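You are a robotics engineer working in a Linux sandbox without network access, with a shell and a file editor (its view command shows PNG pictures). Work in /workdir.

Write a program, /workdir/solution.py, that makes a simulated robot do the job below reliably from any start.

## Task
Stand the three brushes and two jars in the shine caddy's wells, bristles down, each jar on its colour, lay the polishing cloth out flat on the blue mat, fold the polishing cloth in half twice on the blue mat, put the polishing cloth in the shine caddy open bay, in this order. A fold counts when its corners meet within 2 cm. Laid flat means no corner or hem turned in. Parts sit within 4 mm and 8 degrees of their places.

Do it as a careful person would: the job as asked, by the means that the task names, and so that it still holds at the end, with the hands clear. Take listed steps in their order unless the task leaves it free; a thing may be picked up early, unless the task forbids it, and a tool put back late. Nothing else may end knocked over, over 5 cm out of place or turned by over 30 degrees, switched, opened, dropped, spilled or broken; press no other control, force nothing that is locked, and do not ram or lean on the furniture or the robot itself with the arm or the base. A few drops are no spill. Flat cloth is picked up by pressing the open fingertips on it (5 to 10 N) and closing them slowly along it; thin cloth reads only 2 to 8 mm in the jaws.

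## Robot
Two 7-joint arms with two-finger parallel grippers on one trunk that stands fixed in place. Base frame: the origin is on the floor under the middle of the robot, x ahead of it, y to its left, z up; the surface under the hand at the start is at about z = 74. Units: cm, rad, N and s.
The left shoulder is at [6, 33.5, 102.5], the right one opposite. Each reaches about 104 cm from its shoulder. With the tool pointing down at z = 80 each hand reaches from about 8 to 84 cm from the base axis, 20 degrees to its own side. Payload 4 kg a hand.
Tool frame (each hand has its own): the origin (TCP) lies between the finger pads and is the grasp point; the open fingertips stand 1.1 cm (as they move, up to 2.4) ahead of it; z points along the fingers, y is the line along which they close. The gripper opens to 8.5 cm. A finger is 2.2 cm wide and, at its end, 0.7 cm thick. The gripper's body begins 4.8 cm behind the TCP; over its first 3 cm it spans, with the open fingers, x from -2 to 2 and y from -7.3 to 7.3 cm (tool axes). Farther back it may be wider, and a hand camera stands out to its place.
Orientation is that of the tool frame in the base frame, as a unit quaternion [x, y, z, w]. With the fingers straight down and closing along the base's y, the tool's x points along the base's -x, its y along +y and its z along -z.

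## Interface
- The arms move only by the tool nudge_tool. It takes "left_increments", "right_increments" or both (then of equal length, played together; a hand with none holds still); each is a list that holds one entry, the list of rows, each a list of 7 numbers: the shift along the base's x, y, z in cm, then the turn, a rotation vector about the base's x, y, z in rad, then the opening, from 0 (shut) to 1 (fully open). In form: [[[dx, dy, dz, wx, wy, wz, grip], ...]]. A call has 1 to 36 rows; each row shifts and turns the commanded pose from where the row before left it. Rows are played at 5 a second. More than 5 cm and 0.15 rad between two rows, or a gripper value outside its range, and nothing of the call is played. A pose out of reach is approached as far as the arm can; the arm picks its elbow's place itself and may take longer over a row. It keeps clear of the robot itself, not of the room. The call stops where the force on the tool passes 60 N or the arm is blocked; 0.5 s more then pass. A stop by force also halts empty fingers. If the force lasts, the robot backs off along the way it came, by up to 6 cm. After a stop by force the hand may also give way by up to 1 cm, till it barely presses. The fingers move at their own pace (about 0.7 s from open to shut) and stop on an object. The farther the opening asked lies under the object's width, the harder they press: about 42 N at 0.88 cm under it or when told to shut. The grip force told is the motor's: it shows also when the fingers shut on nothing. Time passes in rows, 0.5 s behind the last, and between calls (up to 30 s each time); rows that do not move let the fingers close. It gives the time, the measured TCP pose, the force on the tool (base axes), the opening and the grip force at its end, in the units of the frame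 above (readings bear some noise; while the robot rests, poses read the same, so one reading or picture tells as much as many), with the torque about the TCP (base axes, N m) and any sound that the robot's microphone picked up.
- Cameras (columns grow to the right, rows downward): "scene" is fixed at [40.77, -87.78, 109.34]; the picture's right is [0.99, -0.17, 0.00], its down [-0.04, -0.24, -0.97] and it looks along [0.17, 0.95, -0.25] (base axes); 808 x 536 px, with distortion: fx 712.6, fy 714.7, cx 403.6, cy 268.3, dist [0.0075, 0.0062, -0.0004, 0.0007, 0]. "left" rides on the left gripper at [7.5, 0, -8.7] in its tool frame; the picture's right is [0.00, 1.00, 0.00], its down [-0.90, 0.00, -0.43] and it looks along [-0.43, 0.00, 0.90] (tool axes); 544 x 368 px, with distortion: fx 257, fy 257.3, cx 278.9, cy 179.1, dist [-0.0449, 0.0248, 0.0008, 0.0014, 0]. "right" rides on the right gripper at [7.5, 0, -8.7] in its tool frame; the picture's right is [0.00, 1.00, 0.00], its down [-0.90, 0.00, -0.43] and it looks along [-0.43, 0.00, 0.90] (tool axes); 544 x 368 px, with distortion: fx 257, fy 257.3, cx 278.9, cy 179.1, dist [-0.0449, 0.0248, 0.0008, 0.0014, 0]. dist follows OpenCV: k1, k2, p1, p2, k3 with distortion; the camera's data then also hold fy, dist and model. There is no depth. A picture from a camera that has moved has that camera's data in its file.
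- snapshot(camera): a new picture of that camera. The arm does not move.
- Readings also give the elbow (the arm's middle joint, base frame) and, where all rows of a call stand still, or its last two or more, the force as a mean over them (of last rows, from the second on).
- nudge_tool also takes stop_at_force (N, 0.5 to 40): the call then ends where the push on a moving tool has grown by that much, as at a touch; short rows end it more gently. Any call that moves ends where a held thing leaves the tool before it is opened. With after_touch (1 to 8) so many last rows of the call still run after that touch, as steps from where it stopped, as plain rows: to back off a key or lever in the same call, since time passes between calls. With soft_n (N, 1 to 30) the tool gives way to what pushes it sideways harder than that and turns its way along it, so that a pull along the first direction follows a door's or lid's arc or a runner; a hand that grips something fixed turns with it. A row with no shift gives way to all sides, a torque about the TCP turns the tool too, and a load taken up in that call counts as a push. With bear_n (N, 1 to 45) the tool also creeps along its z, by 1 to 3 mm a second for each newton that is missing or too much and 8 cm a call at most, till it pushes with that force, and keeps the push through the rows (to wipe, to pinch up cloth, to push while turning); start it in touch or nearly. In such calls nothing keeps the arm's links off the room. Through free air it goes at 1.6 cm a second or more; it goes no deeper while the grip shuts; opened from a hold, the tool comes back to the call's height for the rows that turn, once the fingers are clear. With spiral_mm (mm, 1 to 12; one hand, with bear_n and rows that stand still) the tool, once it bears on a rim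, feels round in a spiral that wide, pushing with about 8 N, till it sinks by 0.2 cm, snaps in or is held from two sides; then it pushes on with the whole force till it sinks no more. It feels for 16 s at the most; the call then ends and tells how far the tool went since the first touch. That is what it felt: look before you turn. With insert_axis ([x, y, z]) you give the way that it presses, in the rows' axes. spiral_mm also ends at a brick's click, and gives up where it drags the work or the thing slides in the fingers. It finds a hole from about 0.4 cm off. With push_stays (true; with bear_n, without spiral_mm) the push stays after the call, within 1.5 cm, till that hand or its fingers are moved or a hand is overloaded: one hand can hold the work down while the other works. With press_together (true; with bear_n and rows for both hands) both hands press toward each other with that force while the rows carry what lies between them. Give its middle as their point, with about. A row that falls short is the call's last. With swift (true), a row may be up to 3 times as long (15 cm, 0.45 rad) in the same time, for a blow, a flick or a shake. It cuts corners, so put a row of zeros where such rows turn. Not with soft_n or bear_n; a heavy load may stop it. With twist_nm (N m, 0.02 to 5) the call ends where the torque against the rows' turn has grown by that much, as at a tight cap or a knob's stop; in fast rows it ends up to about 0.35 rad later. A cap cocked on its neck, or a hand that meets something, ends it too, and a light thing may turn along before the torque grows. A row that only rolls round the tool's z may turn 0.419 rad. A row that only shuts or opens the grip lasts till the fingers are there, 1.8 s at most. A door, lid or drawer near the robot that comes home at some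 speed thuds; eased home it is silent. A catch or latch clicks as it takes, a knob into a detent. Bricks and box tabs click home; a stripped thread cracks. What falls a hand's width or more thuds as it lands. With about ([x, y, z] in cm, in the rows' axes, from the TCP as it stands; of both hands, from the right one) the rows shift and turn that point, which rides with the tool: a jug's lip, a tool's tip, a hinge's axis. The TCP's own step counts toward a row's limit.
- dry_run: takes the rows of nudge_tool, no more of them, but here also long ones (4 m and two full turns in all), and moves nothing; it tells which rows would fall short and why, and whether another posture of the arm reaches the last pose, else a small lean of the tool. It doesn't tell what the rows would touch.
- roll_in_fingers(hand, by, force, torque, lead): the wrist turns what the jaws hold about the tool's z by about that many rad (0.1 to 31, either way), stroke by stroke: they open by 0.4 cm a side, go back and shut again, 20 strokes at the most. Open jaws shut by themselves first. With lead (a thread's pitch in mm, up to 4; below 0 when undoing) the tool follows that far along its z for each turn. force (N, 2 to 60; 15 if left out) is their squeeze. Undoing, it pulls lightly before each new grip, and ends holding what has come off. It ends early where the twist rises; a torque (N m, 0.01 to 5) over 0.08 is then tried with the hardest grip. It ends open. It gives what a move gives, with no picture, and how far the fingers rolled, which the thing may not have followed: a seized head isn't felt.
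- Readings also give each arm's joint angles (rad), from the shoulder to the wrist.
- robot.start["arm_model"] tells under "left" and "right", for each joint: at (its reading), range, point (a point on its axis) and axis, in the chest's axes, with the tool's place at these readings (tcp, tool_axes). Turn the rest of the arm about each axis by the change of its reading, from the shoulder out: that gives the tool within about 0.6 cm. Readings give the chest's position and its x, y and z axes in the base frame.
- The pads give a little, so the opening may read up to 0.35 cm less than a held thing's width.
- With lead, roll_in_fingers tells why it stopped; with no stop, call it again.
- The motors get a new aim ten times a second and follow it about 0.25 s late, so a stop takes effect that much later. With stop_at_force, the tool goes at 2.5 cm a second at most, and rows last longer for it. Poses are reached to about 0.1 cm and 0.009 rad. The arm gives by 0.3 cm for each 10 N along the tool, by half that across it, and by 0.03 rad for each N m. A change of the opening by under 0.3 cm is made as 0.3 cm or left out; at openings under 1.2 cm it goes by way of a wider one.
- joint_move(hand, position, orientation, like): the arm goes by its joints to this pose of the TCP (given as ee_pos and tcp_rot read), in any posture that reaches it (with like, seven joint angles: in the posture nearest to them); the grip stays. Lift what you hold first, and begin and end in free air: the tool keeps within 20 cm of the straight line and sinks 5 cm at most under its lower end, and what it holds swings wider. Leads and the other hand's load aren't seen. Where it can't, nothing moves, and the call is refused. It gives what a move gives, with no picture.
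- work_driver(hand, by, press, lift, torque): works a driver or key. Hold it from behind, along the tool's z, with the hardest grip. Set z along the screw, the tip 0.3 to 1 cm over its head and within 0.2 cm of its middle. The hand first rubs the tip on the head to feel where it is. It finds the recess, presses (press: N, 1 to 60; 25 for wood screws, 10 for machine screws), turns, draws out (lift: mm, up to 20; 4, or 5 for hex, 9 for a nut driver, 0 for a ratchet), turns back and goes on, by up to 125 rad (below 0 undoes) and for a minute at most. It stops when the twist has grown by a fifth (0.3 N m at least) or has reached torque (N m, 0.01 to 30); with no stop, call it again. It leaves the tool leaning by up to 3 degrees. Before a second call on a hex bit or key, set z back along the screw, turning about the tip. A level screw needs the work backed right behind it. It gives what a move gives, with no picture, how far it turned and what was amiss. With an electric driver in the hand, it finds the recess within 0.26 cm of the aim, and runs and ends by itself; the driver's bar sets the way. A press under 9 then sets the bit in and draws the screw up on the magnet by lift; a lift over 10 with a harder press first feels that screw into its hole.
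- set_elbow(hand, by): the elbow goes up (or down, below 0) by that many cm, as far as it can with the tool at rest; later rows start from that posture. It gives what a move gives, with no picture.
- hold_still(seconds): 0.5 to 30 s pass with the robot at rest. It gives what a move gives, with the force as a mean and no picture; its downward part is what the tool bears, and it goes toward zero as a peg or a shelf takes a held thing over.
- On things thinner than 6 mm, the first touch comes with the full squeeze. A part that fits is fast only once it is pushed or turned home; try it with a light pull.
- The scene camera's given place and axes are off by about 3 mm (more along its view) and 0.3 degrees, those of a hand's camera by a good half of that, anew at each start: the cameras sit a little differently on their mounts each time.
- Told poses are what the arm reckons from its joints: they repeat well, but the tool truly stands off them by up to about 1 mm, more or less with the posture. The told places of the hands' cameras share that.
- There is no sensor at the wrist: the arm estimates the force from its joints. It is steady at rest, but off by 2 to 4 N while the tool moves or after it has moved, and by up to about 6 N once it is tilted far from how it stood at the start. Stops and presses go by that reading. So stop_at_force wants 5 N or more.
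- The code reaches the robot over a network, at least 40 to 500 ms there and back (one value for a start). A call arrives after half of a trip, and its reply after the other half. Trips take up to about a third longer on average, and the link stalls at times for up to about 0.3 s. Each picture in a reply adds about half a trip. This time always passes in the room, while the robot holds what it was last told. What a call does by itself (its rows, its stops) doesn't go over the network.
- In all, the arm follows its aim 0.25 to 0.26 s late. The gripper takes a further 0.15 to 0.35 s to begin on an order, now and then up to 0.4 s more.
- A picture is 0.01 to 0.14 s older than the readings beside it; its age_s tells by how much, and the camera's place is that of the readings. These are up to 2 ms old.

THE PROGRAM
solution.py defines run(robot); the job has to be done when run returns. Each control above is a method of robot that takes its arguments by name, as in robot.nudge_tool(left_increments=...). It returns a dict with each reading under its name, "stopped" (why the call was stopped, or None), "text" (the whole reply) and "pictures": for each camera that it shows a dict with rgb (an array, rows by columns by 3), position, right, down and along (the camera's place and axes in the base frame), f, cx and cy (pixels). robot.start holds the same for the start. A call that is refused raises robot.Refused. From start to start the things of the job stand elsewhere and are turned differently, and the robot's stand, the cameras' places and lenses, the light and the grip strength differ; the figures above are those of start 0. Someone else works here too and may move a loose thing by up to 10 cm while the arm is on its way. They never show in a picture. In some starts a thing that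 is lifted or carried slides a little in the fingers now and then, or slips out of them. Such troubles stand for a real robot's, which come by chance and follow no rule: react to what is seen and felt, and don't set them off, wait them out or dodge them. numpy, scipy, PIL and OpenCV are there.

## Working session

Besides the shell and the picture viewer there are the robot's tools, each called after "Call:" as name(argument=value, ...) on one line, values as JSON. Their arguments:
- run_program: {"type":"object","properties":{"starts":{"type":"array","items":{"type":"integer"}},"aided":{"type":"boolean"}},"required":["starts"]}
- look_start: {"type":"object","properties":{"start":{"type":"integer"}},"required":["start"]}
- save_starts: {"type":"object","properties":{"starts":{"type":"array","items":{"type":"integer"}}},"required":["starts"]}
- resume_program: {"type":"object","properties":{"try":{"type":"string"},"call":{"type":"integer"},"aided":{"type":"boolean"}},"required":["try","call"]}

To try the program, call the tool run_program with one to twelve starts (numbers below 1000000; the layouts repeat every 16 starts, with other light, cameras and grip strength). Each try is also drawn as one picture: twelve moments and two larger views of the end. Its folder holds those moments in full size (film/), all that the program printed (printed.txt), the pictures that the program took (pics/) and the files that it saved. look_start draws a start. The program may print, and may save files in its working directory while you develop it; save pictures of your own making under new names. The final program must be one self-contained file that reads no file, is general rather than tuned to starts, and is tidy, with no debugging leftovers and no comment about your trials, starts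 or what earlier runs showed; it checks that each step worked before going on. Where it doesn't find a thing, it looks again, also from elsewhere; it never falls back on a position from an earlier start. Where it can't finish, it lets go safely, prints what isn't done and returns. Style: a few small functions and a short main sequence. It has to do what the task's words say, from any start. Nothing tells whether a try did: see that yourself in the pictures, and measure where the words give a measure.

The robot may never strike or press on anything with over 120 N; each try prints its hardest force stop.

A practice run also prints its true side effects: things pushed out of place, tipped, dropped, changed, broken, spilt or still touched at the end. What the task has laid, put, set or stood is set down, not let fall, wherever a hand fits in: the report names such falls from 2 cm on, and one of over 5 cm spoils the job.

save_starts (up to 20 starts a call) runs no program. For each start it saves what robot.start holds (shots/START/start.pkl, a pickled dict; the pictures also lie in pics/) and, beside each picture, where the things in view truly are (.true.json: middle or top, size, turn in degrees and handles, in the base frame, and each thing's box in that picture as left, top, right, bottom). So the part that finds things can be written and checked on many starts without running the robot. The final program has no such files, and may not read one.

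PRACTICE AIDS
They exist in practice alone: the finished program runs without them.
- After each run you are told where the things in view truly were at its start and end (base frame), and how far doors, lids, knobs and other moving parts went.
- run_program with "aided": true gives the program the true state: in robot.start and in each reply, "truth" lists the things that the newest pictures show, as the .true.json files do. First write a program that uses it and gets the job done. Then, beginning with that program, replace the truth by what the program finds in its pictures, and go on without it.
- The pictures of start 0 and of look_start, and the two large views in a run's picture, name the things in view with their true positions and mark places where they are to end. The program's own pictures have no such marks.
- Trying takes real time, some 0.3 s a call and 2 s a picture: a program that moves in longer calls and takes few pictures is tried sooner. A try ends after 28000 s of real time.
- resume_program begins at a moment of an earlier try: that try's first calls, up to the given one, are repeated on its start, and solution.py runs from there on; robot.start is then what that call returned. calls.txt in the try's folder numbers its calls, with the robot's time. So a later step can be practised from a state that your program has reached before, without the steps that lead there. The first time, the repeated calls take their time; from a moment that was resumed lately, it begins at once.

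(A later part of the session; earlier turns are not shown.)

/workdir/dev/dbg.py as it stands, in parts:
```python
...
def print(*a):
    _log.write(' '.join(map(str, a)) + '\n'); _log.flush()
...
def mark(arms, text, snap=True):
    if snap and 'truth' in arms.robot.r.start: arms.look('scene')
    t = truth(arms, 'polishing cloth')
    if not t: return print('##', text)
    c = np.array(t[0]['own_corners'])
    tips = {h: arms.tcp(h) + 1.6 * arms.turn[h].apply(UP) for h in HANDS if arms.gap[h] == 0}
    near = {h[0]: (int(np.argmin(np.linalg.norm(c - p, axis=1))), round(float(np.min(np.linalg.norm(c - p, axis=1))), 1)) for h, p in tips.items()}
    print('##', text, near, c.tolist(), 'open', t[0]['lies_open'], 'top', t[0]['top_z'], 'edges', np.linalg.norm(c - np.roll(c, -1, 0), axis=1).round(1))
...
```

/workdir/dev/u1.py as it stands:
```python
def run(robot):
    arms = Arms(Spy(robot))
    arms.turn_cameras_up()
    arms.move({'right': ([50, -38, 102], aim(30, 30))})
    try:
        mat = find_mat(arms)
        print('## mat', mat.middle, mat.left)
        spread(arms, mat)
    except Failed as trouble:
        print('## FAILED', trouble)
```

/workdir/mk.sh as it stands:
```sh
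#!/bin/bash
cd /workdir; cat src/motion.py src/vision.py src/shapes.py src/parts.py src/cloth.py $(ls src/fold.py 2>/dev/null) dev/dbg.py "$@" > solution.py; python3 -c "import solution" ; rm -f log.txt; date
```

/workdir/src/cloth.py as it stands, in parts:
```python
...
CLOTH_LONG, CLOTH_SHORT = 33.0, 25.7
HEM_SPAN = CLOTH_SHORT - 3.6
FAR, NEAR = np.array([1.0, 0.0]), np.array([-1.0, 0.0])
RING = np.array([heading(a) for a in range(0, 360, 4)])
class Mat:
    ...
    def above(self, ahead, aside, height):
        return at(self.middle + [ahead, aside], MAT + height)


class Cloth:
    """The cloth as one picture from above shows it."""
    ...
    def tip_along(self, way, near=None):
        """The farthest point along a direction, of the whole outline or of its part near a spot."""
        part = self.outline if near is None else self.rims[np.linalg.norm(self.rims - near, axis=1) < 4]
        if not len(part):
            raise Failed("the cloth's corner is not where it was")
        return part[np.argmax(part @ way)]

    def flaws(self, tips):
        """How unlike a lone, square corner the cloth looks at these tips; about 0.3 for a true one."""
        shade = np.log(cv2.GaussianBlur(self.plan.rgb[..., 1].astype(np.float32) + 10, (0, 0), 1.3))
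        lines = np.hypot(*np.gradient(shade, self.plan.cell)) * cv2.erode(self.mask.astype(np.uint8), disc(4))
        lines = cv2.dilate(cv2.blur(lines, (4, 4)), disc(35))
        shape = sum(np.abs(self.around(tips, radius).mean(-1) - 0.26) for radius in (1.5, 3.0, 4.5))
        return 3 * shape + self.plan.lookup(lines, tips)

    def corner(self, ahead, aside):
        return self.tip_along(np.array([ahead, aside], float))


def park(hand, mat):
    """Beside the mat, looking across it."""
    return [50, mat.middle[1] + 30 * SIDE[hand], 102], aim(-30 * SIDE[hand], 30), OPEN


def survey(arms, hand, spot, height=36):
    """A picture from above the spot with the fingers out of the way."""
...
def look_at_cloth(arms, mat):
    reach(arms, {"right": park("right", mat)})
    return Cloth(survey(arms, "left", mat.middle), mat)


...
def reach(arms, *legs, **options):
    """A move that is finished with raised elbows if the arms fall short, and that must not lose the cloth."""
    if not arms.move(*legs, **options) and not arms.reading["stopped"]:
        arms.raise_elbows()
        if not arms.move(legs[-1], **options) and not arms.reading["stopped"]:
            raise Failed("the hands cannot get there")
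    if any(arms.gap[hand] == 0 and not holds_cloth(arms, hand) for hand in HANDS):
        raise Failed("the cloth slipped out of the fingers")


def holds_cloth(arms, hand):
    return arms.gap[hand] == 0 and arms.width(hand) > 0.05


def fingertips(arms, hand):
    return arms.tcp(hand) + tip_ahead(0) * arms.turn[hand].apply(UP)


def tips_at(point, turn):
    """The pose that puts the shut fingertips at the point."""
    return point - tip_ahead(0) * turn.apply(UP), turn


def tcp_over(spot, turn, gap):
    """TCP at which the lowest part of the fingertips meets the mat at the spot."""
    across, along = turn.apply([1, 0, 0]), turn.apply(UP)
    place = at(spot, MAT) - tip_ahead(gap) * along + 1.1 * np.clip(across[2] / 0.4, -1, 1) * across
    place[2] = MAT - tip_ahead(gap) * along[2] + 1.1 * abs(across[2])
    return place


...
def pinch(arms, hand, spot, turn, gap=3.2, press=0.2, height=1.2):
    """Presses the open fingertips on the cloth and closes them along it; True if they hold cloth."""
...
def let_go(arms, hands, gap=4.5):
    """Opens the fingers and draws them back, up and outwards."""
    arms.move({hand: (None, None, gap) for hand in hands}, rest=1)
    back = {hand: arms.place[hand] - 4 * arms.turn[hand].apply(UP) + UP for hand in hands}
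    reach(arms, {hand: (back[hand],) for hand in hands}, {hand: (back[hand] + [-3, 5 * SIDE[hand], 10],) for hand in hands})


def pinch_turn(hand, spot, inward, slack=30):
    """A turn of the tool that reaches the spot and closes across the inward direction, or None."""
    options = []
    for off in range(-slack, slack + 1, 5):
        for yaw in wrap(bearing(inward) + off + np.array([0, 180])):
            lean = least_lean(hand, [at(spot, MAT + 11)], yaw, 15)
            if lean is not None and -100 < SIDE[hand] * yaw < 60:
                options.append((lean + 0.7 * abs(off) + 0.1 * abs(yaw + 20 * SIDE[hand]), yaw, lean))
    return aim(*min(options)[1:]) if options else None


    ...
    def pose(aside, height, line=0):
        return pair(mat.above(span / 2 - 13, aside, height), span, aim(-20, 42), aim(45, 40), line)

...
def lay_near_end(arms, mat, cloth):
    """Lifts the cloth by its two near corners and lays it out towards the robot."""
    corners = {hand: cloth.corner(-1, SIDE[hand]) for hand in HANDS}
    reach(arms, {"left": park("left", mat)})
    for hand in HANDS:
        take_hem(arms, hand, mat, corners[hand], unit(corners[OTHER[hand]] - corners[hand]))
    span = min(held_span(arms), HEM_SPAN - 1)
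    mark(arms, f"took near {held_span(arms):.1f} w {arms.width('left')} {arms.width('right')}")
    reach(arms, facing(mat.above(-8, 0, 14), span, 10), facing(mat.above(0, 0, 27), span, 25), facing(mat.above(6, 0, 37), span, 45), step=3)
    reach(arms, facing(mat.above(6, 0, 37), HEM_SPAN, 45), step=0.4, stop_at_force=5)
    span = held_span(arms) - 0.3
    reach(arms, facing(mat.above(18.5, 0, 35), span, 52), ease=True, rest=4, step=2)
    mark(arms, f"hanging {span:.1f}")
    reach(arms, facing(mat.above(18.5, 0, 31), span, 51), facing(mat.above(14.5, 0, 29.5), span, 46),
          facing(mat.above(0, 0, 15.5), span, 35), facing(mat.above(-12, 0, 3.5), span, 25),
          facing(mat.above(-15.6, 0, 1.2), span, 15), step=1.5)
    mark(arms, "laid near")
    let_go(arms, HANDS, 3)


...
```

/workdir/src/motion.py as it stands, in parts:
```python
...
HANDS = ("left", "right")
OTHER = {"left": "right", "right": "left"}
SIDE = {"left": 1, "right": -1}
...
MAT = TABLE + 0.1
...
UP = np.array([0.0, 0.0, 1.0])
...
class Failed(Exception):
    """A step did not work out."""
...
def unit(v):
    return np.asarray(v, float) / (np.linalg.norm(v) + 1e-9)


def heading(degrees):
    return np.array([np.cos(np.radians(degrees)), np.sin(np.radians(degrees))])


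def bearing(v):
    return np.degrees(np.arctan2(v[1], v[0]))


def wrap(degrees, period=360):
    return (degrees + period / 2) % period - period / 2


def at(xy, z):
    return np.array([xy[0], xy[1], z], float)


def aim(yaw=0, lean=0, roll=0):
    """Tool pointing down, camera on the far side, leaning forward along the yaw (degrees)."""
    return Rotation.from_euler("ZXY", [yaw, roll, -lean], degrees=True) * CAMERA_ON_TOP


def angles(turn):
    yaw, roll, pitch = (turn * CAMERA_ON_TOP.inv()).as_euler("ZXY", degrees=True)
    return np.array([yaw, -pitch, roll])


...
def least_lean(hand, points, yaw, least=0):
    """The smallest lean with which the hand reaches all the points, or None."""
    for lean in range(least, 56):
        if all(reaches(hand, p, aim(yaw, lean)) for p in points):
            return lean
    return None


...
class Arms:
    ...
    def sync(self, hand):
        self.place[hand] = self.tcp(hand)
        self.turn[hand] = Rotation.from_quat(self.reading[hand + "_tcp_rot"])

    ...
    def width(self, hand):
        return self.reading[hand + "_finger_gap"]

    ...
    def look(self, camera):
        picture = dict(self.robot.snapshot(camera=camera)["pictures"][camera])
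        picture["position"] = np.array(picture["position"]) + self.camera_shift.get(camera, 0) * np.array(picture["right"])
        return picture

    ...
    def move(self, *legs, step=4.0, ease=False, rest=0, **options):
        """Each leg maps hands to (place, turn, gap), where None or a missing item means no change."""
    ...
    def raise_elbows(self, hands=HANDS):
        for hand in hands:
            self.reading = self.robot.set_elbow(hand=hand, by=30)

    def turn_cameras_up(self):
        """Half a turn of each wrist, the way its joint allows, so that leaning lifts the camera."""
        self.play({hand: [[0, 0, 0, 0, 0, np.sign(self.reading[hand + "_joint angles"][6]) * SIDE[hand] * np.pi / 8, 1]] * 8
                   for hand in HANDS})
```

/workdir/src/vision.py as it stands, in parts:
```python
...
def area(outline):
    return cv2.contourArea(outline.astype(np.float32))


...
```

```bash
cd /workdir; cp src/cloth.py dev/cloth_v4.py; python3 - <<'EOF'
s=open('src/cloth.py').read()
a=s.index('def pinch_turn(')
s=s[:a]+'''def pinch_turn(hand, spot, inward):
    """A turn of the tool that reaches the spot and closes about across the inward direction."""
    options = []
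    for yaw in SIDE[hand] * np.arange(-90, 30, 5):
        lean = least_lean(hand, [at(spot, MAT + 11)], yaw, 18)
        if lean is not None:
            options.append((lean + 0.7 * abs(wrap(yaw - bearing(inward), 180)) + 0.1 * SIDE[hand] * yaw, yaw, lean))
    if not options:
        raise Failed("the cloth lies out of reach")
    return aim(*min(options)[1:])


def take(arms, hand, mat, tip, inward, turn, grips):
    """Looks at a tip of the cloth from close by and tries the grips, each an offset from it and an opening."""
    for offset, gap in grips:
        reach(arms, {hand: (tcp_over(tip + offset, turn, gap) + 3 * UP - 7 * turn.apply(UP), turn, gap)})
        tip = Cloth(arms.look(hand), mat).tip_along(-inward, tip)
        print("   tip", tip.round(1), inward.round(2), angles(turn).round())
        if pinch(arms, hand, tip + offset, turn, gap, 0.15, 3.5):
            return
    raise Failed("the cloth could not be pinched")


def take_tips(arms, mat, cloth, tips):
    """Pinches a tip of the cloth with each hand, from its two sides."""
    for hand in HANDS:
        inward = cloth.inward(tips[hand])
        take(arms, hand, mat, tips[hand], inward, pinch_turn(hand, tips[hand], inward),
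             [(1.2 * inward, 3.0), (1.7 * inward, 3.6), (2.2 * inward, 4.2)])
        if hand == "left" and np.linalg.norm(tips["left"] - tips["right"]) < 20:
            aside = fingertips(arms, hand) + at(3 * unit(tips["left"] - tips["right"]), 3)
            reach(arms, {hand: tips_at(aside, aim(-60, 50))})


def take_hem(arms, mat, ends):
    """Pinches across a hem at both of its ends, so that the cloth leaves the fingers flat."""
    for hand in HANDS:
        along = unit(ends[OTHER[hand]] - ends[hand])
        across = SIDE[hand] * np.array([-along[1], along[0]])
        turn, inset = (aim(bearing(along), 25), 0.9) if along[0] > -0.7 else (aim(bearing(-along), 38), 2.0)
        grips = [(inset * along + DEPTH * across, 3.0), ((inset + 0.3) * along + across, 3.4), ((inset + 0.7) * along + 2 * across, 4.0)]
        take(arms, hand, mat, ends[hand], unit(along + across), turn, grips)


def pair(centre, span, left, right, line=90):
    """Both hands with the given turns, their fingertips this far apart along a line through the centre."""
    half = at(span / 2 * heading(line), 0)
    return {"left": tips_at(centre + half, left), "right": tips_at(centre - half, right)}


def facing(centre, span, tilt):
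    """The hands side by side with their pads in one plane, which is tilted away from the robot."""
    return pair(centre, span, aim(-90, 25, tilt), aim(90, 25, -tilt))


def in_line(centre, span, tilt):
    """The left hand beyond the right one, which is tilted to the left to make room for it."""
    return pair(centre, span, aim(0, 38, -10), aim(0, 25, tilt), 0)


def held_span(arms):
    return np.linalg.norm(fingertips(arms, "left") - fingertips(arms, "right"))


def stretch(arms, pose, full):
    """Lifts the cloth to a pose, given as a function of the span, and draws it out; the span that is just slack."""
    span = np.clip(held_span(arms), 12, full)
    reach(arms, {hand: (arms.place[hand] + 6 * UP,) for hand in HANDS}, pose(span), step=3)
    if span < full - 0.3:
        reach(arms, pose(full), step=0.4, stop_at_force=5)
    return held_span(arms) - (1.0 if arms.reading["stopped"] else 0)


def set_down(arms, mat):
    """Lays whatever the hands still hold on the mat and opens them."""
    holders = [hand for hand in HANDS if holds_cloth(arms, hand)][:1]
    others = [hand for hand in HANDS if hand not in holders]
    arms.move({hand: (None, None, 4.5) for hand in others}, rest=1)
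    arms.move({hand: (at(arms.place[hand][:2] + [-3, 6 * SIDE[hand]], max(arms.place[hand][2], MAT + 20)),) for hand in others})
    for hand in holders:
        if arms.place[hand][2] > MAT + 9:
            arms.move({hand: (mat.above(-10, 0, 40), aim(-30 * SIDE[hand], 35))}, {hand: (mat.above(10, 0, 15),)}, {hand: (mat.above(10, 0, 4),)}, step=2)
        arms.move({hand: (None, None, 4.5)}, rest=1)
        arms.move({hand: (at(arms.place[hand], MAT + 20),)})


# ---------------------------------------------------------------- laying the cloth out

def lay_sideways(arms, mat, span):
    """Lets the cloth hang from the long edge held and draws it over the mat from left to right."""
    ahead, left = span / 2 - 14.5, mat.left - mat.middle[1]
    reach(arms, in_line(mat.above(ahead, left - 3, 29), span, 40), step=3)
    reach(arms, in_line(mat.above(ahead, left, 27), span, 40), ease=True, rest=3)
    mark(arms, f"hanging {span:.1f}")
    reach(arms, in_line(mat.above(ahead, left, 23.5), span, 40), in_line(mat.above(ahead, left - 4, 22), span, 35),
          in_line(mat.above(ahead, -7.5, 3.5), span, 10), in_line(mat.above(ahead, -10.5, 1.2), span, 0), step=1.5)
    let_go(arms, HANDS, 2.6)


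def lay_away(arms, mat, span):
    """Lets the cloth hang from the short edge held and draws it over the mat, away from the robot."""
    reach(arms, facing(mat.above(-19.5, 0, 35), span, 0), ease=True, rest=3, step=3)
    mark(arms, f"hanging {span:.1f}")
    reach(arms, facing(mat.above(-19.5, 0, 31), span, 0), facing(mat.above(-15.5, 0, 29.5), span, 0),
          facing(mat.above(11.5, 0, 4), span, 28), facing(mat.above(15, 0, 1.3), span, 28), step=1.5)
    let_go(arms, HANDS, 3)


def lay_towards(arms, mat, span):
    """Lets the cloth hang from the short edge held and draws it over the mat, towards the robot."""
    reach(arms, facing(mat.above(18.5, 0, 35), span, 52), ease=True, rest=3, step=3)
    mark(arms, f"hanging {span:.1f}")
    reach(arms, facing(mat.above(18.5, 0, 31), span, 51), facing(mat.above(14.5, 0, 29.5), span, 46),
          facing(mat.above(0, 0, 15.5), span, 28), facing(mat.above(-12, 0, 3.5), span, 10),
          facing(mat.above(-15.6, 0, 1.0), span, TILT), step=1.5)
    let_go(arms, HANDS, 3)


def open_up(arms, mat, cloth, tips):
    """Lifts the cloth by two tips and lays it out in the way that suits the length of cloth between them."""
    take_tips(arms, mat, cloth, tips)
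    span = stretch(arms, lambda span: pair(mat.above(-5, 0, 35), span, aim(-50, 35), aim(50, 35)), 33)
    mark(arms, f"edge {span:.1f}")
    if 22.5 < span < 31:
        reach(arms, pair(mat.above(-2, 6, 32), span, aim(-25, 38), aim(25, 30, 20), 45), step=3)
        lay_sideways(arms, mat, span)
    else:
        lay_away(arms, mat, min(span, 26))


def lay_by_near_hem(arms, mat, ends, lay):
    take_hem(arms, mat, ends)
    mark(arms, f"took near {held_span(arms):.1f} w {arms.width('left')} {arms.width('right')}")
    lay(arms, mat, stretch(arms, lambda span: facing(mat.above(-5, 0, 36), span, 20), CLOTH_SHORT - 4.7))


def lay_by_left_hem(arms, mat, ends):
    take_hem(arms, mat, ends)
    mark(arms, f"took left {held_span(arms):.1f} w {arms.width('left')} {arms.width('right')}")
    lay_sideways(arms, mat, stretch(arms, lambda span: in_line(mat.above(0, 9, 28), span, 35), CLOTH_LONG - 4.2))


def lies_flat(cloth):
    box = cv2.minAreaRect(cloth.outline.astype(np.float32))
    short, long = sorted(box[1])
    missing = [np.linalg.norm(cloth.outline - corner, axis=1).min() for corner in cv2.boxPoints(box)]
    print("## flat?", np.round(box[0], 1), round(short, 1), round(long, 1), round(box[2]), np.round(missing, 1), round(area(cloth.outline)))
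    return (long > CLOTH_LONG - 1.2 and short > CLOTH_SHORT - 1.2 and max(missing) < 1.5
            and area(cloth.outline) > 0.93 * CLOTH_LONG * CLOTH_SHORT)


def spread(arms, mat):
    """Opens the cloth and lays it flat with its long sides pointing away from the robot."""
    global DEPTH, TILT
    last, forced = None, []
    for turn in range(6):
        DEPTH, TILT = (0.3, 0.8)[np.random.randint(2)], (10, -8)[np.random.randint(2)]
        try:
            cloth = look_at_cloth(arms, mat)
            mark(arms, "look")
            flat = lies_flat(cloth)
            if turn == 5:
                return cloth
            near = {"left": cloth.corner(-1, 1), "right": cloth.corner(-1, -1)}
            side = {"left": cloth.corner(1, 1), "right": cloth.corner(-1, 1)}
            short, long = cloth.hem_length(near, 90), cloth.hem_length(side, 0)
            if flat:
                step = [x for x in ("away", "side", "towards") if x not in forced][0]
                forced.append(step)
            elif 23.2 < short < 27.5 and last != "towards":
                step = "towards"
            elif 24.4 < short < 27.5 and cloth.hem_length({"left": side["left"], "right": cloth.corner(1, -1)}, 90) > 24.4:
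                step = "away"
            elif long > 29.5 and last != "side":
                step = "side"
            else:
                step = "left tips" if last == "tips" else "tips"
            last = step
            print(f"## STEP {step} {short:.1f} {long:.1f} {flat} d{DEPTH} t{TILT}")
            reach(arms, {"left": park("left", mat)})
            arms.raise_elbows()
            if step in ("towards", "away"):
                lay_by_near_hem(arms, mat, near, lay_towards if step == "towards" else lay_away)
            elif step == "side":
                lay_by_left_hem(arms, mat, side)
            else:
                open_up(arms, mat, cloth, near if step == "tips" else side)
        except Failed as trouble:
            print("## trouble", trouble)
            set_down(arms, mat)
    raise Failed("the cloth could not be laid flat")
'''
a=s.index('    def flaws('); b=s.index('    def corner(')
s=s[:a]+s[b:]
s=s.replace('''        return self.tip_along(np.array([ahead, aside], float))
''','''        return self.tip_along(np.array([ahead, aside], float))

    def hem_length(self, ends, line):
        """The distance between two tips if a straight hem joins them, about along that line; otherwise 0."""
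        way = ends["left"] - ends["right"]
        spots = np.linspace(ends["right"], ends["left"], 12)
        bow = np.linalg.norm(spots[:, None] - self.outline, axis=2).min(1).max()
        return np.linalg.norm(way) if bow < 2.5 and abs(wrap(bearing(way) - line)) < 30 else 0
''')
s=s.replace("HEM_SPAN = CLOTH_SHORT - 3.6\n","")
s=s.replace('''    reach(arms, {"right": park("right", mat)})
    return Cloth(''','''    for hand in HANDS:
        arms.untwist(hand, *park(hand, mat)[:2])
    reach(arms, {"right": park("right", mat)})
    return Cloth(''')
s=s.replace('''    if not arms.move(*legs, **options) and not arms.reading["stopped"]:
        arms.raise_elbows()
        if not arms.move(legs[-1], **options) and not arms.reading["stopped"]:''','''    if not arms.move(*legs, **options) and arms.fell_short():
        arms.raise_elbows()
        if not arms.move(legs[-1], **options) and arms.fell_short():''')
open('src/cloth.py','w').write(s)
m=open('src/motion.py').read()
m=m.replace('''    def turn_cameras_up(self):''','''    def fell_short(self):
        return not self.reading["stopped"] or "blocked" in self.reading["stopped"]

    def untwist(self, hand, place, turn):
        """Brings an arm whose wrist has flipped over back to its usual posture, at a pose in free air."""
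        joints = self.reading[hand + "_joint angles"]
        if abs(joints[4]) > 1.6 or abs(joints[6]) > 2.4:
            print("## untwist", hand, joints)
            self.reading = self.robot.joint_move(hand=hand, position=list(place), orientation=turn.as_quat().tolist(),
                                                 like=[0, 0.5, 0, 1.7, 0, 0.6, 0])
            self.sync(hand)

    def turn_cameras_up(self):''')
open('src/motion.py','w').write(m)
EOF
grep -h 'STOP' -A1 runs/047_start3/log.txt | grep -B0 '!!' | cut -c1-100 | sort | uniq -c | sort -rn | head -5; grep -n "stopped" dev/dbg.py | head; grep -h 'blocked' runs/047_start3/calls.txt | head -2; ./mk.sh dev/u1.py
```

```text
      1    !! ['stopped in row 27 (left hand): the arm was blocked; the commanded pose is now the measured o
20:                print(f"[{s.n}] t={L['time_s']}/{time.time()-s.t0:.0f}{' STOP' if L['stopped'] else ''}", *[f"{h[0]} p={L[h+'_ee_pos']} a={angles(Rotation.from_quat(L[h+'_tcp_rot'])).round().astype(int).tolist()} f={L[h+'_ft_force']} gap={L[h+'_finger_gap']} e={np.round(L[h+'_elbow']).astype(int).tolist()} q={np.round(L[h+'_joint angles'],1).tolist()}" for h in hs])
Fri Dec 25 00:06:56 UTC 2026
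```

```bash
cd /workdir; sed -i 's/"blocked" in self.reading\["stopped"\]/"blocked" in self.reading["text"]/' src/motion.py; sed -i '/reach(arms, {"left": park("left", mat)})/d' src/cloth.py; ./mk.sh dev/u1.py
```

```text
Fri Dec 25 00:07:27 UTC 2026
```

Call:
run_program(starts=[0,2,3,5,6,8,9], aided=true)

```text
start 0: the program ran to its end; ended at 258 s after 123 calls; force stops 0; side effects: none; picture: runs/048_start0/film.png
truly, at the start (base frame, cm): black cream jar middle [62.6, -14.1, 77.1], turned -7.0 degrees; brown cream jar middle [54.9, -13.1, 77.1], turned -7.0 degrees; dauber brush middle [69.2, -14.7, 78.8], turned -98.0 degrees; dauber brush middle [68.2, -22.6, 78.7], turned -98.0 degrees; shine brush middle [57.7, -21.2, 76.9], turned -7.0 degrees; polishing cloth middle [77.4, 1.1, 76.0], its own corners [[69.3, 7.5, 74.2], [68.4, -2.6, 74.2], [84.4, -0.2, 74.3], [81.9, 13.2, 74.5]], 34% lying open; blue mat top [70.8, 3.0, 74.1], turned -90.0 degrees; shine caddy open bay top [61.3, -17.6, 74.9], turned -7.0 degrees; navy cream jar middle [57.3, 26.3, 76.1], turned -90.0 degrees; thumb nut middle [55.8, -41.2, 74.7], turned -90.0 degrees; suede brush middle [68.3, 26.3, 76.0], turned -2.0 degrees; thumb nut middle [62.0, -41.2, 74.7], turned -90.0 degrees; spacer middle [55.8, -46.8, 75.7], turned -90.0 degrees; spacer middle [62.0, -46.8, 75.7], turned -90.0 degrees; thumb nut middle [68.2, -41.2, 74.7], turned -90.0 degrees; shine caddy middle [67.9, -18.5, 75.5], turned -7.0 degrees
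truly, at the end (base frame, cm): black cream jar middle [62.6, -14.1, 77.1], turned -7.0 degrees; brown cream jar middle [54.9, -13.1, 77.1], turned -7.0 degrees; dauber brush middle [69.2, -14.7, 78.8], turned -98.0 degrees; dauber brush middle [68.2, -22.6, 78.7], turned -98.0 degrees; shine brush middle [57.7, -21.2, 76.9], turned -7.0 degrees; polishing cloth middle [73.3, 9.0, 74.7], its own corners [[58.8, 12.0, 75.3], [87.2, 16.0, 74.2], [89.2, -2.1, 74.2], [56.7, -1.4, 74.2]], 71% lying open; blue mat top [70.8, 3.0, 74.1], turned -90.0 degrees; shine caddy open bay top [61.3, -17.6, 74.9], turned -7.0 degrees; thumb nut middle [55.8, -41.2, 74.7], turned -90.0 degrees; shine caddy middle [67.9, -18.5, 75.5], turned -7.0 degrees; thumb nut middle [62.0, -41.2, 74.7], turned -90.0 degrees; spacer middle [55.8, -46.8, 75.7], turned -90.0 degrees; navy cream jar middle [57.3, 26.3, 76.1], turned -90.0 degrees; spacer middle [62.0, -46.8, 75.7], turned -90.0 degrees; thumb nut middle [68.2, -41.2, 74.7], turned -90.0 degrees; suede brush middle [68.3, 26.3, 76.0], turned -2.0 degrees
truly, parts that move: brown carton right top flap turns from 90 (shut) to 0 (open) degrees: -0 at the start, -0 to -0 on the way, -0 at the end; brown carton right bottom flap turns from 90 (shut) to 0 (open) degrees: -0 at the start, -0 to -0 on the way, -0 at the end; brown carton back top flap turns from 90 (shut) to 0 (open) degrees: 0 at the start, 0 to 0 on the way, 0 at the end; brown carton right wall turns from 90 (shut) to 0 (open) degrees: 2 at the start, 2 to 2 on the way, 2 at the end; brown carton back wall turns from 90 (shut) to 0 (open) degrees: 178 at the start, 178 to 178 on the way, 178 at the end; brown carton back bottom flap turns from 90 (shut) to 0 (open) degrees: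 0 at the start, 0 to 0 on the way, 0 at the end

start 2: the program ran to its end; ended at 308 s after 158 calls; force stops 0; side effects: none; picture: runs/048_start2/film.png
truly, at the start (base frame, cm): black cream jar middle [65.2, -23.6, 76.9], turned 0.0 degrees; brown cream jar middle [57.4, -23.6, 76.9], turned 0.0 degrees; dauber brush middle [71.8, -23.3, 78.7], turned -90.0 degrees; dauber brush middle [71.8, -31.3, 78.7], turned -90.0 degrees; shine brush middle [61.2, -31.3, 76.8], turned 0.0 degrees; polishing cloth middle [73.6, -4.6, 76.1], its own corners [[69.5, 3.0, 74.6], [65.0, -3.8, 74.2], [78.8, -6.6, 74.2], [82.2, 3.2, 74.3]], 26% lying open; blue mat top [70.8, 3.0, 74.1], turned -90.0 degrees; shine caddy open bay top [64.3, -27.3, 74.8], turned 0.0 degrees; thumb nut middle [55.8, -41.2, 74.7], turned -90.0 degrees; spacer middle [55.8, -46.8, 75.7], turned -90.0 degrees; thumb nut middle [62.0, -41.2, 74.7], turned -90.0 degrees; spacer middle [62.0, -46.8, 75.7], turned -90.0 degrees; navy cream jar middle [57.3, 26.3, 76.1], turned -90.0 degrees; thumb nut middle [68.2, -41.2, 74.7], turned -90.0 degrees; shine caddy middle [71.0, -27.3, 75.4], turned 0.0 degrees; suede brush middle [68.3, 26.3, 76.0], turned -2.0 degrees
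truly, at the end (base frame, cm): black cream jar middle [65.2, -23.6, 76.9], turned 0.0 degrees; brown cream jar middle [57.4, -23.6, 76.9], turned 0.0 degrees; dauber brush middle [71.8, -23.3, 78.7], turned -90.0 degrees; dauber brush middle [71.8, -31.3, 78.7], turned -90.0 degrees; shine brush middle [61.2, -31.3, 76.8], turned 0.0 degrees; polishing cloth middle [73.0, 3.9, 74.4], its own corners [[58.3, 18.0, 75.3], [88.7, 15.0, 75.7], [87.3, -10.1, 75.7], [56.0, -7.4, 74.5]], 95% lying open; blue mat top [70.8, 3.0, 74.1], turned -90.0 degrees; shine caddy open bay top [64.3, -27.3, 74.8], turned 0.0 degrees; thumb nut middle [55.8, -41.2, 74.7], turned -90.0 degrees; thumb nut middle [62.0, -41.2, 74.7], turned -90.0 degrees; spacer middle [55.8, -46.8, 75.7], turned -90.0 degrees; spacer middle [62.0, -46.8, 75.7], turned -90.0 degrees; thumb nut middle [68.2, -41.2, 74.7], turned -90.0 degrees; shine caddy middle [71.0, -27.3, 75.4], turned 0.0 degrees; spacer middle [68.2, -46.8, 75.7], turned -90.0 degrees; thumb nut middle [74.4, -41.2, 74.7], turned -90.0 degrees
truly, parts that move: brown carton right top flap turns from 90 (shut) to 0 (open) degrees: -0 at the start, -0 to -0 on the way, -0 at the end; brown carton back top flap turns from 90 (shut) to 0 (open) degrees: 0 at the start, 0 to 0 on the way, 0 at the end; brown carton right wall turns from 90 (shut) to 0 (open) degrees: 2 at the start, 2 to 2 on the way, 2 at the end; brown carton right bottom flap turns from 90 (shut) to 0 (open) degrees: -0 at the start, -0 to -0 on the way, -0 at the end; brown carton back wall turns from 90 (shut) to 0 (open) degrees: 178 at the start, 178 to 178 on the way, 178 at the end; brown carton back bottom flap turns from 90 (shut) to 0 (open) degrees: 0 at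 the start, 0 to 0 on the way, 0 at the end

start 3: the program ran to its end; ended at 277 s after 137 calls; force stops 0; side effects: none; picture: runs/048_start3/film.png
truly, at the start (base frame, cm): black cream jar middle [65.2, -13.6, 76.9], turned 0.0 degrees; brown cream jar middle [57.4, -13.6, 76.9], turned 0.0 degrees; dauber brush middle [71.8, -13.3, 78.7], turned -90.0 degrees; dauber brush middle [71.8, -21.3, 78.7], turned -90.0 degrees; shine brush middle [61.2, -21.3, 76.8], turned 0.0 degrees; polishing cloth middle [71.5, 10.3, 76.3], its own corners [[63.7, 17.2, 74.2], [62.8, 7.3, 74.3], [78.8, 11.3, 74.2], [73.8, 19.6, 74.5]], 27% lying open; blue mat top [70.8, 13.0, 74.1], turned -90.0 degrees; shine caddy open bay top [64.3, -17.3, 74.8], turned 0.0 degrees; navy cream jar middle [57.3, 36.3, 76.1], turned -90.0 degrees; thumb nut middle [55.8, -31.2, 74.7], turned -90.0 degrees; spacer middle [55.8, -36.8, 75.7], turned -90.0 degrees; suede brush middle [68.3, 36.3, 76.0], turned -2.0 degrees; thumb nut middle [62.0, -31.2, 74.7], turned -90.0 degrees; spacer middle [62.0, -36.8, 75.7], turned -90.0 degrees; thumb nut middle [68.2, -31.2, 74.7], turned -90.0 degrees; spacer middle [68.2, -36.8, 75.7], turned -90.0 degrees
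truly, at the end (base frame, cm): black cream jar middle [65.2, -13.6, 76.9], turned 0.0 degrees; brown cream jar middle [57.4, -13.6, 76.9], turned 0.0 degrees; dauber brush middle [71.8, -13.3, 78.7], turned -90.0 degrees; dauber brush middle [71.8, -21.3, 78.7], turned -90.0 degrees; shine brush middle [61.2, -21.3, 76.8], turned 0.0 degrees; polishing cloth middle [74.7, 11.9, 74.8], its own corners [[81.7, 6.1, 74.7], [62.1, 7.4, 75.9], [59.2, 22.7, 74.6], [85.6, 22.8, 75.8]], 66% lying open; blue mat top [70.8, 13.0, 74.1], turned -90.0 degrees; shine caddy open bay top [64.3, -17.3, 74.8], turned 0.0 degrees; thumb nut middle [55.8, -31.2, 74.7], turned -90.0 degrees; thumb nut middle [62.0, -31.2, 74.7], turned -90.0 degrees; spacer middle [55.8, -36.8, 75.7], turned -90.0 degrees; spacer middle [62.0, -36.8, 75.7], turned -90.0 degrees; thumb nut middle [68.2, -31.2, 74.7], turned -90.0 degrees; shine caddy middle [71.0, -17.3, 75.4], turned 0.0 degrees; spacer middle [68.2, -36.8, 75.7], turned -90.0 degrees; navy cream jar middle [57.3, 36.3, 76.1], turned -90.0 degrees
truly, parts that move: brown carton right wall turns from 90 (shut) to 0 (open) degrees: 2 at the start, 2 to 2 on the way, 2 at the end; brown carton right bottom flap turns from 90 (shut) to 0 (open) degrees: -0 at the start, -0 to -0 on the way, -0 at the end; brown carton right top flap turns from 90 (shut) to 0 (open) degrees: -0 at the start, -0 to -0 on the way, -0 at the end; brown carton back wall turns from 90 (shut) to 0 (open) degrees: 178 at the start, 178 to 178 on the way, 178 at the end; brown carton back bottom flap turns from 90 (shut) to 0 (open) degrees: 0 at the start, 0 to 0 on the way, 0 at the end; brown carton back top flap turns from 90 (shut) to 0 (open) degrees: 0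 at the start, 0 to 0 on the way, 0 at the end

start 5: the program ran to its end; ended at 276 s after 147 calls; force stops 0; side effects: none; picture: runs/048_start5/film.png
truly, at the start (base frame, cm): black cream jar middle [65.2, -23.6, 76.9], turned 0.0 degrees; brown cream jar middle [57.4, -23.6, 76.9], turned 0.0 degrees; dauber brush middle [71.8, -23.3, 78.7], turned -90.0 degrees; dauber brush middle [71.8, -31.3, 78.7], turned -90.0 degrees; shine brush middle [61.2, -31.3, 76.8], turned 0.0 degrees; polishing cloth middle [78.4, 0.7, 76.0], its own corners [[69.9, 6.0, 74.2], [72.1, -4.4, 74.2], [86.4, 5.6, 74.2], [83.3, 9.1, 75.0]], 27% lying open; blue mat top [70.8, 3.0, 74.1], turned -90.0 degrees; shine caddy open bay top [64.3, -27.3, 74.8], turned 0.0 degrees; thumb nut middle [55.8, -41.2, 74.7], turned -90.0 degrees; spacer middle [55.8, -46.8, 75.7], turned -90.0 degrees; navy cream jar middle [57.3, 26.3, 76.1], turned -90.0 degrees; thumb nut middle [62.0, -41.2, 74.7], turned -90.0 degrees; spacer middle [62.0, -46.8, 75.7], turned -90.0 degrees; suede brush middle [68.3, 26.3, 76.0], turned -2.0 degrees; thumb nut middle [68.2, -41.2, 74.7], turned -90.0 degrees; sole brush middle [56.3, -56.5, 76.0], turned -88.0 degrees
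truly, at the end (base frame, cm): black cream jar middle [65.2, -23.6, 76.9], turned 0.0 degrees; brown cream jar middle [57.4, -23.6, 76.9], turned 0.0 degrees; dauber brush middle [71.8, -23.3, 78.7], turned -90.0 degrees; dauber brush middle [71.8, -31.3, 78.7], turned -90.0 degrees; shine brush middle [61.2, -31.3, 76.8], turned 0.0 degrees; polishing cloth middle [70.4, 5.9, 74.4], its own corners [[56.1, -8.8, 74.2], [85.2, -2.8, 76.1], [84.6, 20.0, 75.0], [53.7, 15.4, 74.2]], 96% lying open; blue mat top [70.8, 3.0, 74.1], turned -90.0 degrees; shine caddy open bay top [64.3, -27.3, 74.8], turned 0.0 degrees; thumb nut middle [55.8, -41.2, 74.7], turned -90.0 degrees; thumb nut middle [62.0, -41.2, 74.7], turned -90.0 degrees; spacer middle [55.8, -46.8, 75.7], turned -90.0 degrees; spacer middle [62.0, -46.8, 75.7], turned -90.0 degrees; thumb nut middle [68.2, -41.2, 74.7], turned -90.0 degrees; shine caddy middle [71.0, -27.3, 75.4], turned 0.0 degrees; spacer middle [68.2, -46.8, 75.7], turned -90.0 degrees; navy cream jar middle [57.3, 26.3, 76.1], turned -90.0 degrees
truly, parts that move: brown carton right wall turns from 90 (shut) to 0 (open) degrees: 2 at the start, 2 to 2 on the way, 2 at the end; brown carton right top flap turns from 90 (shut) to 0 (open) degrees: -0 at the start, -0 to -0 on the way, -0 at the end; brown carton right bottom flap turns from 90 (shut) to 0 (open) degrees: -0 at the start, -0 to -0 on the way, -0 at the end; brown carton back bottom flap turns from 90 (shut) to 0 (open) degrees: 0 at the start, 0 to 0 on the way, 0 at the end; brown carton back wall turns from 90 (shut) to 0 (open) degrees: 178 at the start, 178 to 178 on the way, 178 at the end; brown carton back top flap turns from 90 (shut) to 0 (open) degrees: 0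 at the start, 0 to 0 on the way, 0 at the end

start 6: the program ran to its end; ended at 294 s after 138 calls; force stops 0; side effects: none; picture: runs/048_start6/film.png
truly, at the start (base frame, cm): black cream jar middle [65.2, -23.6, 76.9], turned 0.0 degrees; brown cream jar middle [57.4, -23.6, 76.9], turned 0.0 degrees; dauber brush middle [71.8, -23.3, 78.7], turned -90.0 degrees; dauber brush middle [71.8, -31.3, 78.7], turned -90.0 degrees; shine brush middle [61.2, -31.3, 76.8], turned 0.0 degrees; polishing cloth middle [78.0, -0.4, 76.1], its own corners [[69.5, 4.5, 75.7], [70.6, -4.5, 74.2], [84.8, 0.9, 74.2], [81.8, 10.4, 74.4]], 26% lying open; blue mat top [70.8, 3.0, 74.1], turned -90.0 degrees; shine caddy open bay top [64.3, -27.3, 74.8], turned 0.0 degrees; navy cream jar middle [57.3, 26.3, 76.1], turned -90.0 degrees; thumb nut middle [55.8, -41.2, 74.7], turned -90.0 degrees; spacer middle [55.8, -46.8, 75.7], turned -90.0 degrees; suede brush middle [68.3, 26.3, 76.0], turned -2.0 degrees; thumb nut middle [62.0, -41.2, 74.7], turned -90.0 degrees; spacer middle [62.0, -46.8, 75.7], turned -90.0 degrees; sole brush middle [56.3, -56.5, 76.0], turned -88.0 degrees; thumb nut middle [68.2, -41.2, 74.7], turned -90.0 degrees
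truly, at the end (base frame, cm): black cream jar middle [65.2, -23.6, 76.9], turned 0.0 degrees; brown cream jar middle [57.4, -23.6, 76.9], turned 0.0 degrees; dauber brush middle [71.8, -23.3, 78.7], turned -90.0 degrees; dauber brush middle [71.8, -31.3, 78.7], turned -90.0 degrees; shine brush middle [61.2, -31.3, 76.8], turned 0.0 degrees; polishing cloth middle [78.4, 2.4, 74.9], its own corners [[61.2, 10.7, 75.5], [87.1, 15.0, 75.1], [87.6, -6.0, 74.9], [73.5, 2.0, 75.0]], 54% lying open; blue mat top [70.8, 3.0, 74.1], turned -90.0 degrees; shine caddy open bay top [64.3, -27.3, 74.8], turned 0.0 degrees; thumb nut middle [55.8, -41.2, 74.7], turned -90.0 degrees; thumb nut middle [62.0, -41.2, 74.7], turned -90.0 degrees; spacer middle [55.8, -46.8, 75.7], turned -90.0 degrees; spacer middle [62.0, -46.8, 75.7], turned -90.0 degrees; thumb nut middle [68.2, -41.2, 74.7], turned -90.0 degrees; shine caddy middle [71.0, -27.3, 75.4], turned 0.0 degrees; spacer middle [68.2, -46.8, 75.7], turned -90.0 degrees; navy cream jar middle [57.3, 26.3, 76.1], turned -90.0 degrees
truly, parts that move: brown carton right wall turns from 90 (shut) to 0 (open) degrees: 2 at the start, 2 to 2 on the way, 2 at the end; brown carton right bottom flap turns from 90 (shut) to 0 (open) degrees: -0 at the start, -0 to -0 on the way, -0 at the end; brown carton back bottom flap turns from 90 (shut) to 0 (open) degrees: 0 at the start, 0 to 0 on the way, 0 at the end; brown carton right top flap turns from 90 (shut) to 0 (open) degrees: -0 at the start, -0 to -0 on the way, -0 at the end; brown carton back top flap turns from 90 (shut) to 0 (open) degrees: 0 at the start, 0 to 0 on the way, 0 at the end

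start 8: the program ran to its end; ended at 238 s after 137 calls; force stops 0; side effects: none; picture: runs/048_start8/film.png
truly, at the start (base frame, cm): black cream jar middle [65.2, -23.6, 76.9], turned 0.0 degrees; brown cream jar middle [57.4, -23.6, 76.9], turned 0.0 degrees; dauber brush middle [71.8, -23.3, 78.7], turned -90.0 degrees; dauber brush middle [71.8, -31.3, 78.7], turned -90.0 degrees; shine brush middle [61.2, -31.3, 76.8], turned 0.0 degrees; polishing cloth middle [79.1, 1.2, 75.9], its own corners [[70.7, 7.0, 74.2], [70.1, -1.2, 74.4], [86.1, 0.7, 74.2], [85.0, 12.5, 74.4]], 33% lying open; blue mat top [70.8, 3.0, 74.1], turned -90.0 degrees; shine caddy open bay top [64.3, -27.3, 74.8], turned 0.0 degrees; navy cream jar middle [57.3, 26.3, 76.1], turned -90.0 degrees; spacer middle [55.8, -46.8, 75.7], turned -90.0 degrees; thumb nut middle [55.8, -41.2, 74.7], turned -90.0 degrees; spacer middle [62.0, -46.8, 75.7], turned -90.0 degrees; thumb nut middle [62.0, -41.2, 74.7], turned -90.0 degrees; suede brush middle [68.3, 26.3, 76.0], turned -2.0 degrees; sole brush middle [56.3, -56.5, 76.0], turned -88.0 degrees; spacer middle [68.2, -46.8, 75.7], turned -90.0 degrees
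truly, at the end (base frame, cm): black cream jar middle [65.2, -23.6, 76.9], turned 0.0 degrees; brown cream jar middle [57.4, -23.6, 76.9], turned 0.0 degrees; dauber brush middle [71.8, -23.3, 78.7], turned -90.0 degrees; dauber brush middle [71.8, -31.3, 78.7], turned -90.0 degrees; shine brush middle [61.2, -31.3, 76.8], turned 0.0 degrees; polishing cloth middle [74.0, 3.2, 74.4], its own corners [[84.8, -9.7, 74.4], [59.1, -9.5, 74.6], [58.5, 16.0, 74.8], [83.9, 15.0, 75.6]], 87% lying open; blue mat top [70.8, 3.0, 74.1], turned -90.0 degrees; shine caddy open bay top [64.3, -27.3, 74.8], turned 0.0 degrees; thumb nut middle [55.8, -41.2, 74.7], turned -90.0 degrees; thumb nut middle [62.0, -41.2, 74.7], turned -90.0 degrees; spacer middle [55.8, -46.8, 75.7], turned -90.0 degrees; spacer middle [62.0, -46.8, 75.7], turned -90.0 degrees; thumb nut middle [68.2, -41.2, 74.7], turned -90.0 degrees; shine caddy middle [71.0, -27.3, 75.4], turned 0.0 degrees; spacer middle [68.2, -46.8, 75.7], turned -90.0 degrees; navy cream jar middle [57.3, 26.3, 76.1], turned -90.0 degrees
truly, parts that move: brown carton right wall turns from 90 (shut) to 0 (open) degrees: 2 at the start, 2 to 2 on the way, 2 at the end; brown carton right top flap turns from 90 (shut) to 0 (open) degrees: -0 at the start, -0 to -0 on the way, -0 at the end; brown carton right bottom flap turns from 90 (shut) to 0 (open) degrees: -0 at the start, -0 to -0 on the way, -0 at the end; brown carton back bottom flap turns from 90 (shut) to 0 (open) degrees: 0 at the start, 0 to 0 on the way, 0 at the end; brown carton back wall turns from 90 (shut) to 0 (open) degrees: 178 at the start, 178 to 178 on the way, 178 at the end; brown carton back top flap turns from 90 (shut) to 0 (open) degrees: 0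 at the start, 0 to 0 on the way, 0 at the end

start 9: the program ran to its end; ended at 288 s after 135 calls; force stops 0; side effects: none; picture: runs/048_start9/film.png
truly, at the start (base frame, cm): black cream jar middle [66.8, -18.6, 77.0], turned -15.0 degrees; brown cream jar middle [59.3, -16.6, 77.0], turned -15.0 degrees; dauber brush middle [73.3, -20.0, 78.8], turned -105.0 degrees; dauber brush middle [71.3, -27.7, 78.7], turned -105.0 degrees; shine brush middle [61.0, -25.0, 76.9], turned -15.0 degrees; polishing cloth middle [73.9, 4.0, 76.1], its own corners [[68.5, 11.6, 74.2], [65.8, 1.8, 74.2], [81.5, 3.1, 74.2], [76.9, 14.6, 74.2]], 28% lying open; blue mat top [70.8, 3.0, 74.1], turned -90.0 degrees; shine caddy open bay top [65.1, -22.0, 74.9], turned -15.0 degrees; navy cream jar middle [57.3, 26.3, 76.1], turned -90.0 degrees; suede brush middle [68.3, 26.3, 76.0], turned -2.0 degrees; thumb nut middle [55.8, -41.2, 74.7], turned -90.0 degrees; thumb nut middle [62.0, -41.2, 74.7], turned -90.0 degrees; spacer middle [55.8, -46.8, 75.7], turned -90.0 degrees; spacer middle [62.0, -46.8, 75.7], turned -90.0 degrees; brown carton right bottom flap middle [58.3, 40.5, 74.5], turned to -0.0 degrees (shut 90.0, open 0.0); thumb nut middle [68.2, -41.2, 74.7], turned -90.0 degrees
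truly, at the end (base frame, cm): black cream jar middle [66.8, -18.6, 77.0], turned -15.0 degrees; brown cream jar middle [59.3, -16.6, 77.0], turned -15.0 degrees; dauber brush middle [73.3, -20.0, 78.8], turned -105.0 degrees; dauber brush middle [71.3, -27.7, 78.7], turned -105.0 degrees; shine brush middle [61.0, -25.0, 76.9], turned -15.0 degrees; polishing cloth middle [73.1, 3.7, 74.7], its own corners [[89.3, 12.4, 75.8], [64.0, 11.8, 74.2], [57.1, -7.6, 74.2], [86.5, -6.3, 76.3]], 70% lying open; blue mat top [70.8, 3.0, 74.1], turned -90.0 degrees; shine caddy open bay top [65.1, -22.0, 74.9], turned -15.0 degrees; thumb nut middle [55.8, -41.2, 74.7], turned -90.0 degrees; thumb nut middle [62.0, -41.2, 74.7], turned -90.0 degrees; spacer middle [55.8, -46.8, 75.7], turned -90.0 degrees; spacer middle [62.0, -46.8, 75.7], turned -90.0 degrees; shine caddy middle [71.5, -23.6, 75.5], turned -15.0 degrees; thumb nut middle [68.2, -41.2, 74.7], turned -90.0 degrees; navy cream jar middle [57.3, 26.3, 76.1], turned -90.0 degrees; spacer middle [68.2, -46.8, 75.7], turned -90.0 degrees
truly, parts that move: brown carton right bottom flap turns from 90 (shut) to 0 (open) degrees: -0 at the start, -0 to -0 on the way, -0 at the end; brown carton right wall turns from 90 (shut) to 0 (open) degrees: 2 at the start, 2 to 2 on the way, 2 at the end; brown carton right top flap turns from 90 (shut) to 0 (open) degrees: -0 at the start, -0 to -0 on the way, -0 at the end; brown carton back wall turns from 90 (shut) to 0 (open) degrees: 178 at the start, 178 to 178 on the way, 178 at the end; brown carton back top flap turns from 90 (shut) to 0 (open) degrees: 0 at the start, 0 to 0 on the way, 0 at the end; brown carton back bottom flap turns from 90 (shut) to 0 (open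) degrees: 0 at the start, 0 to 0 on the way, 0 at the end
```

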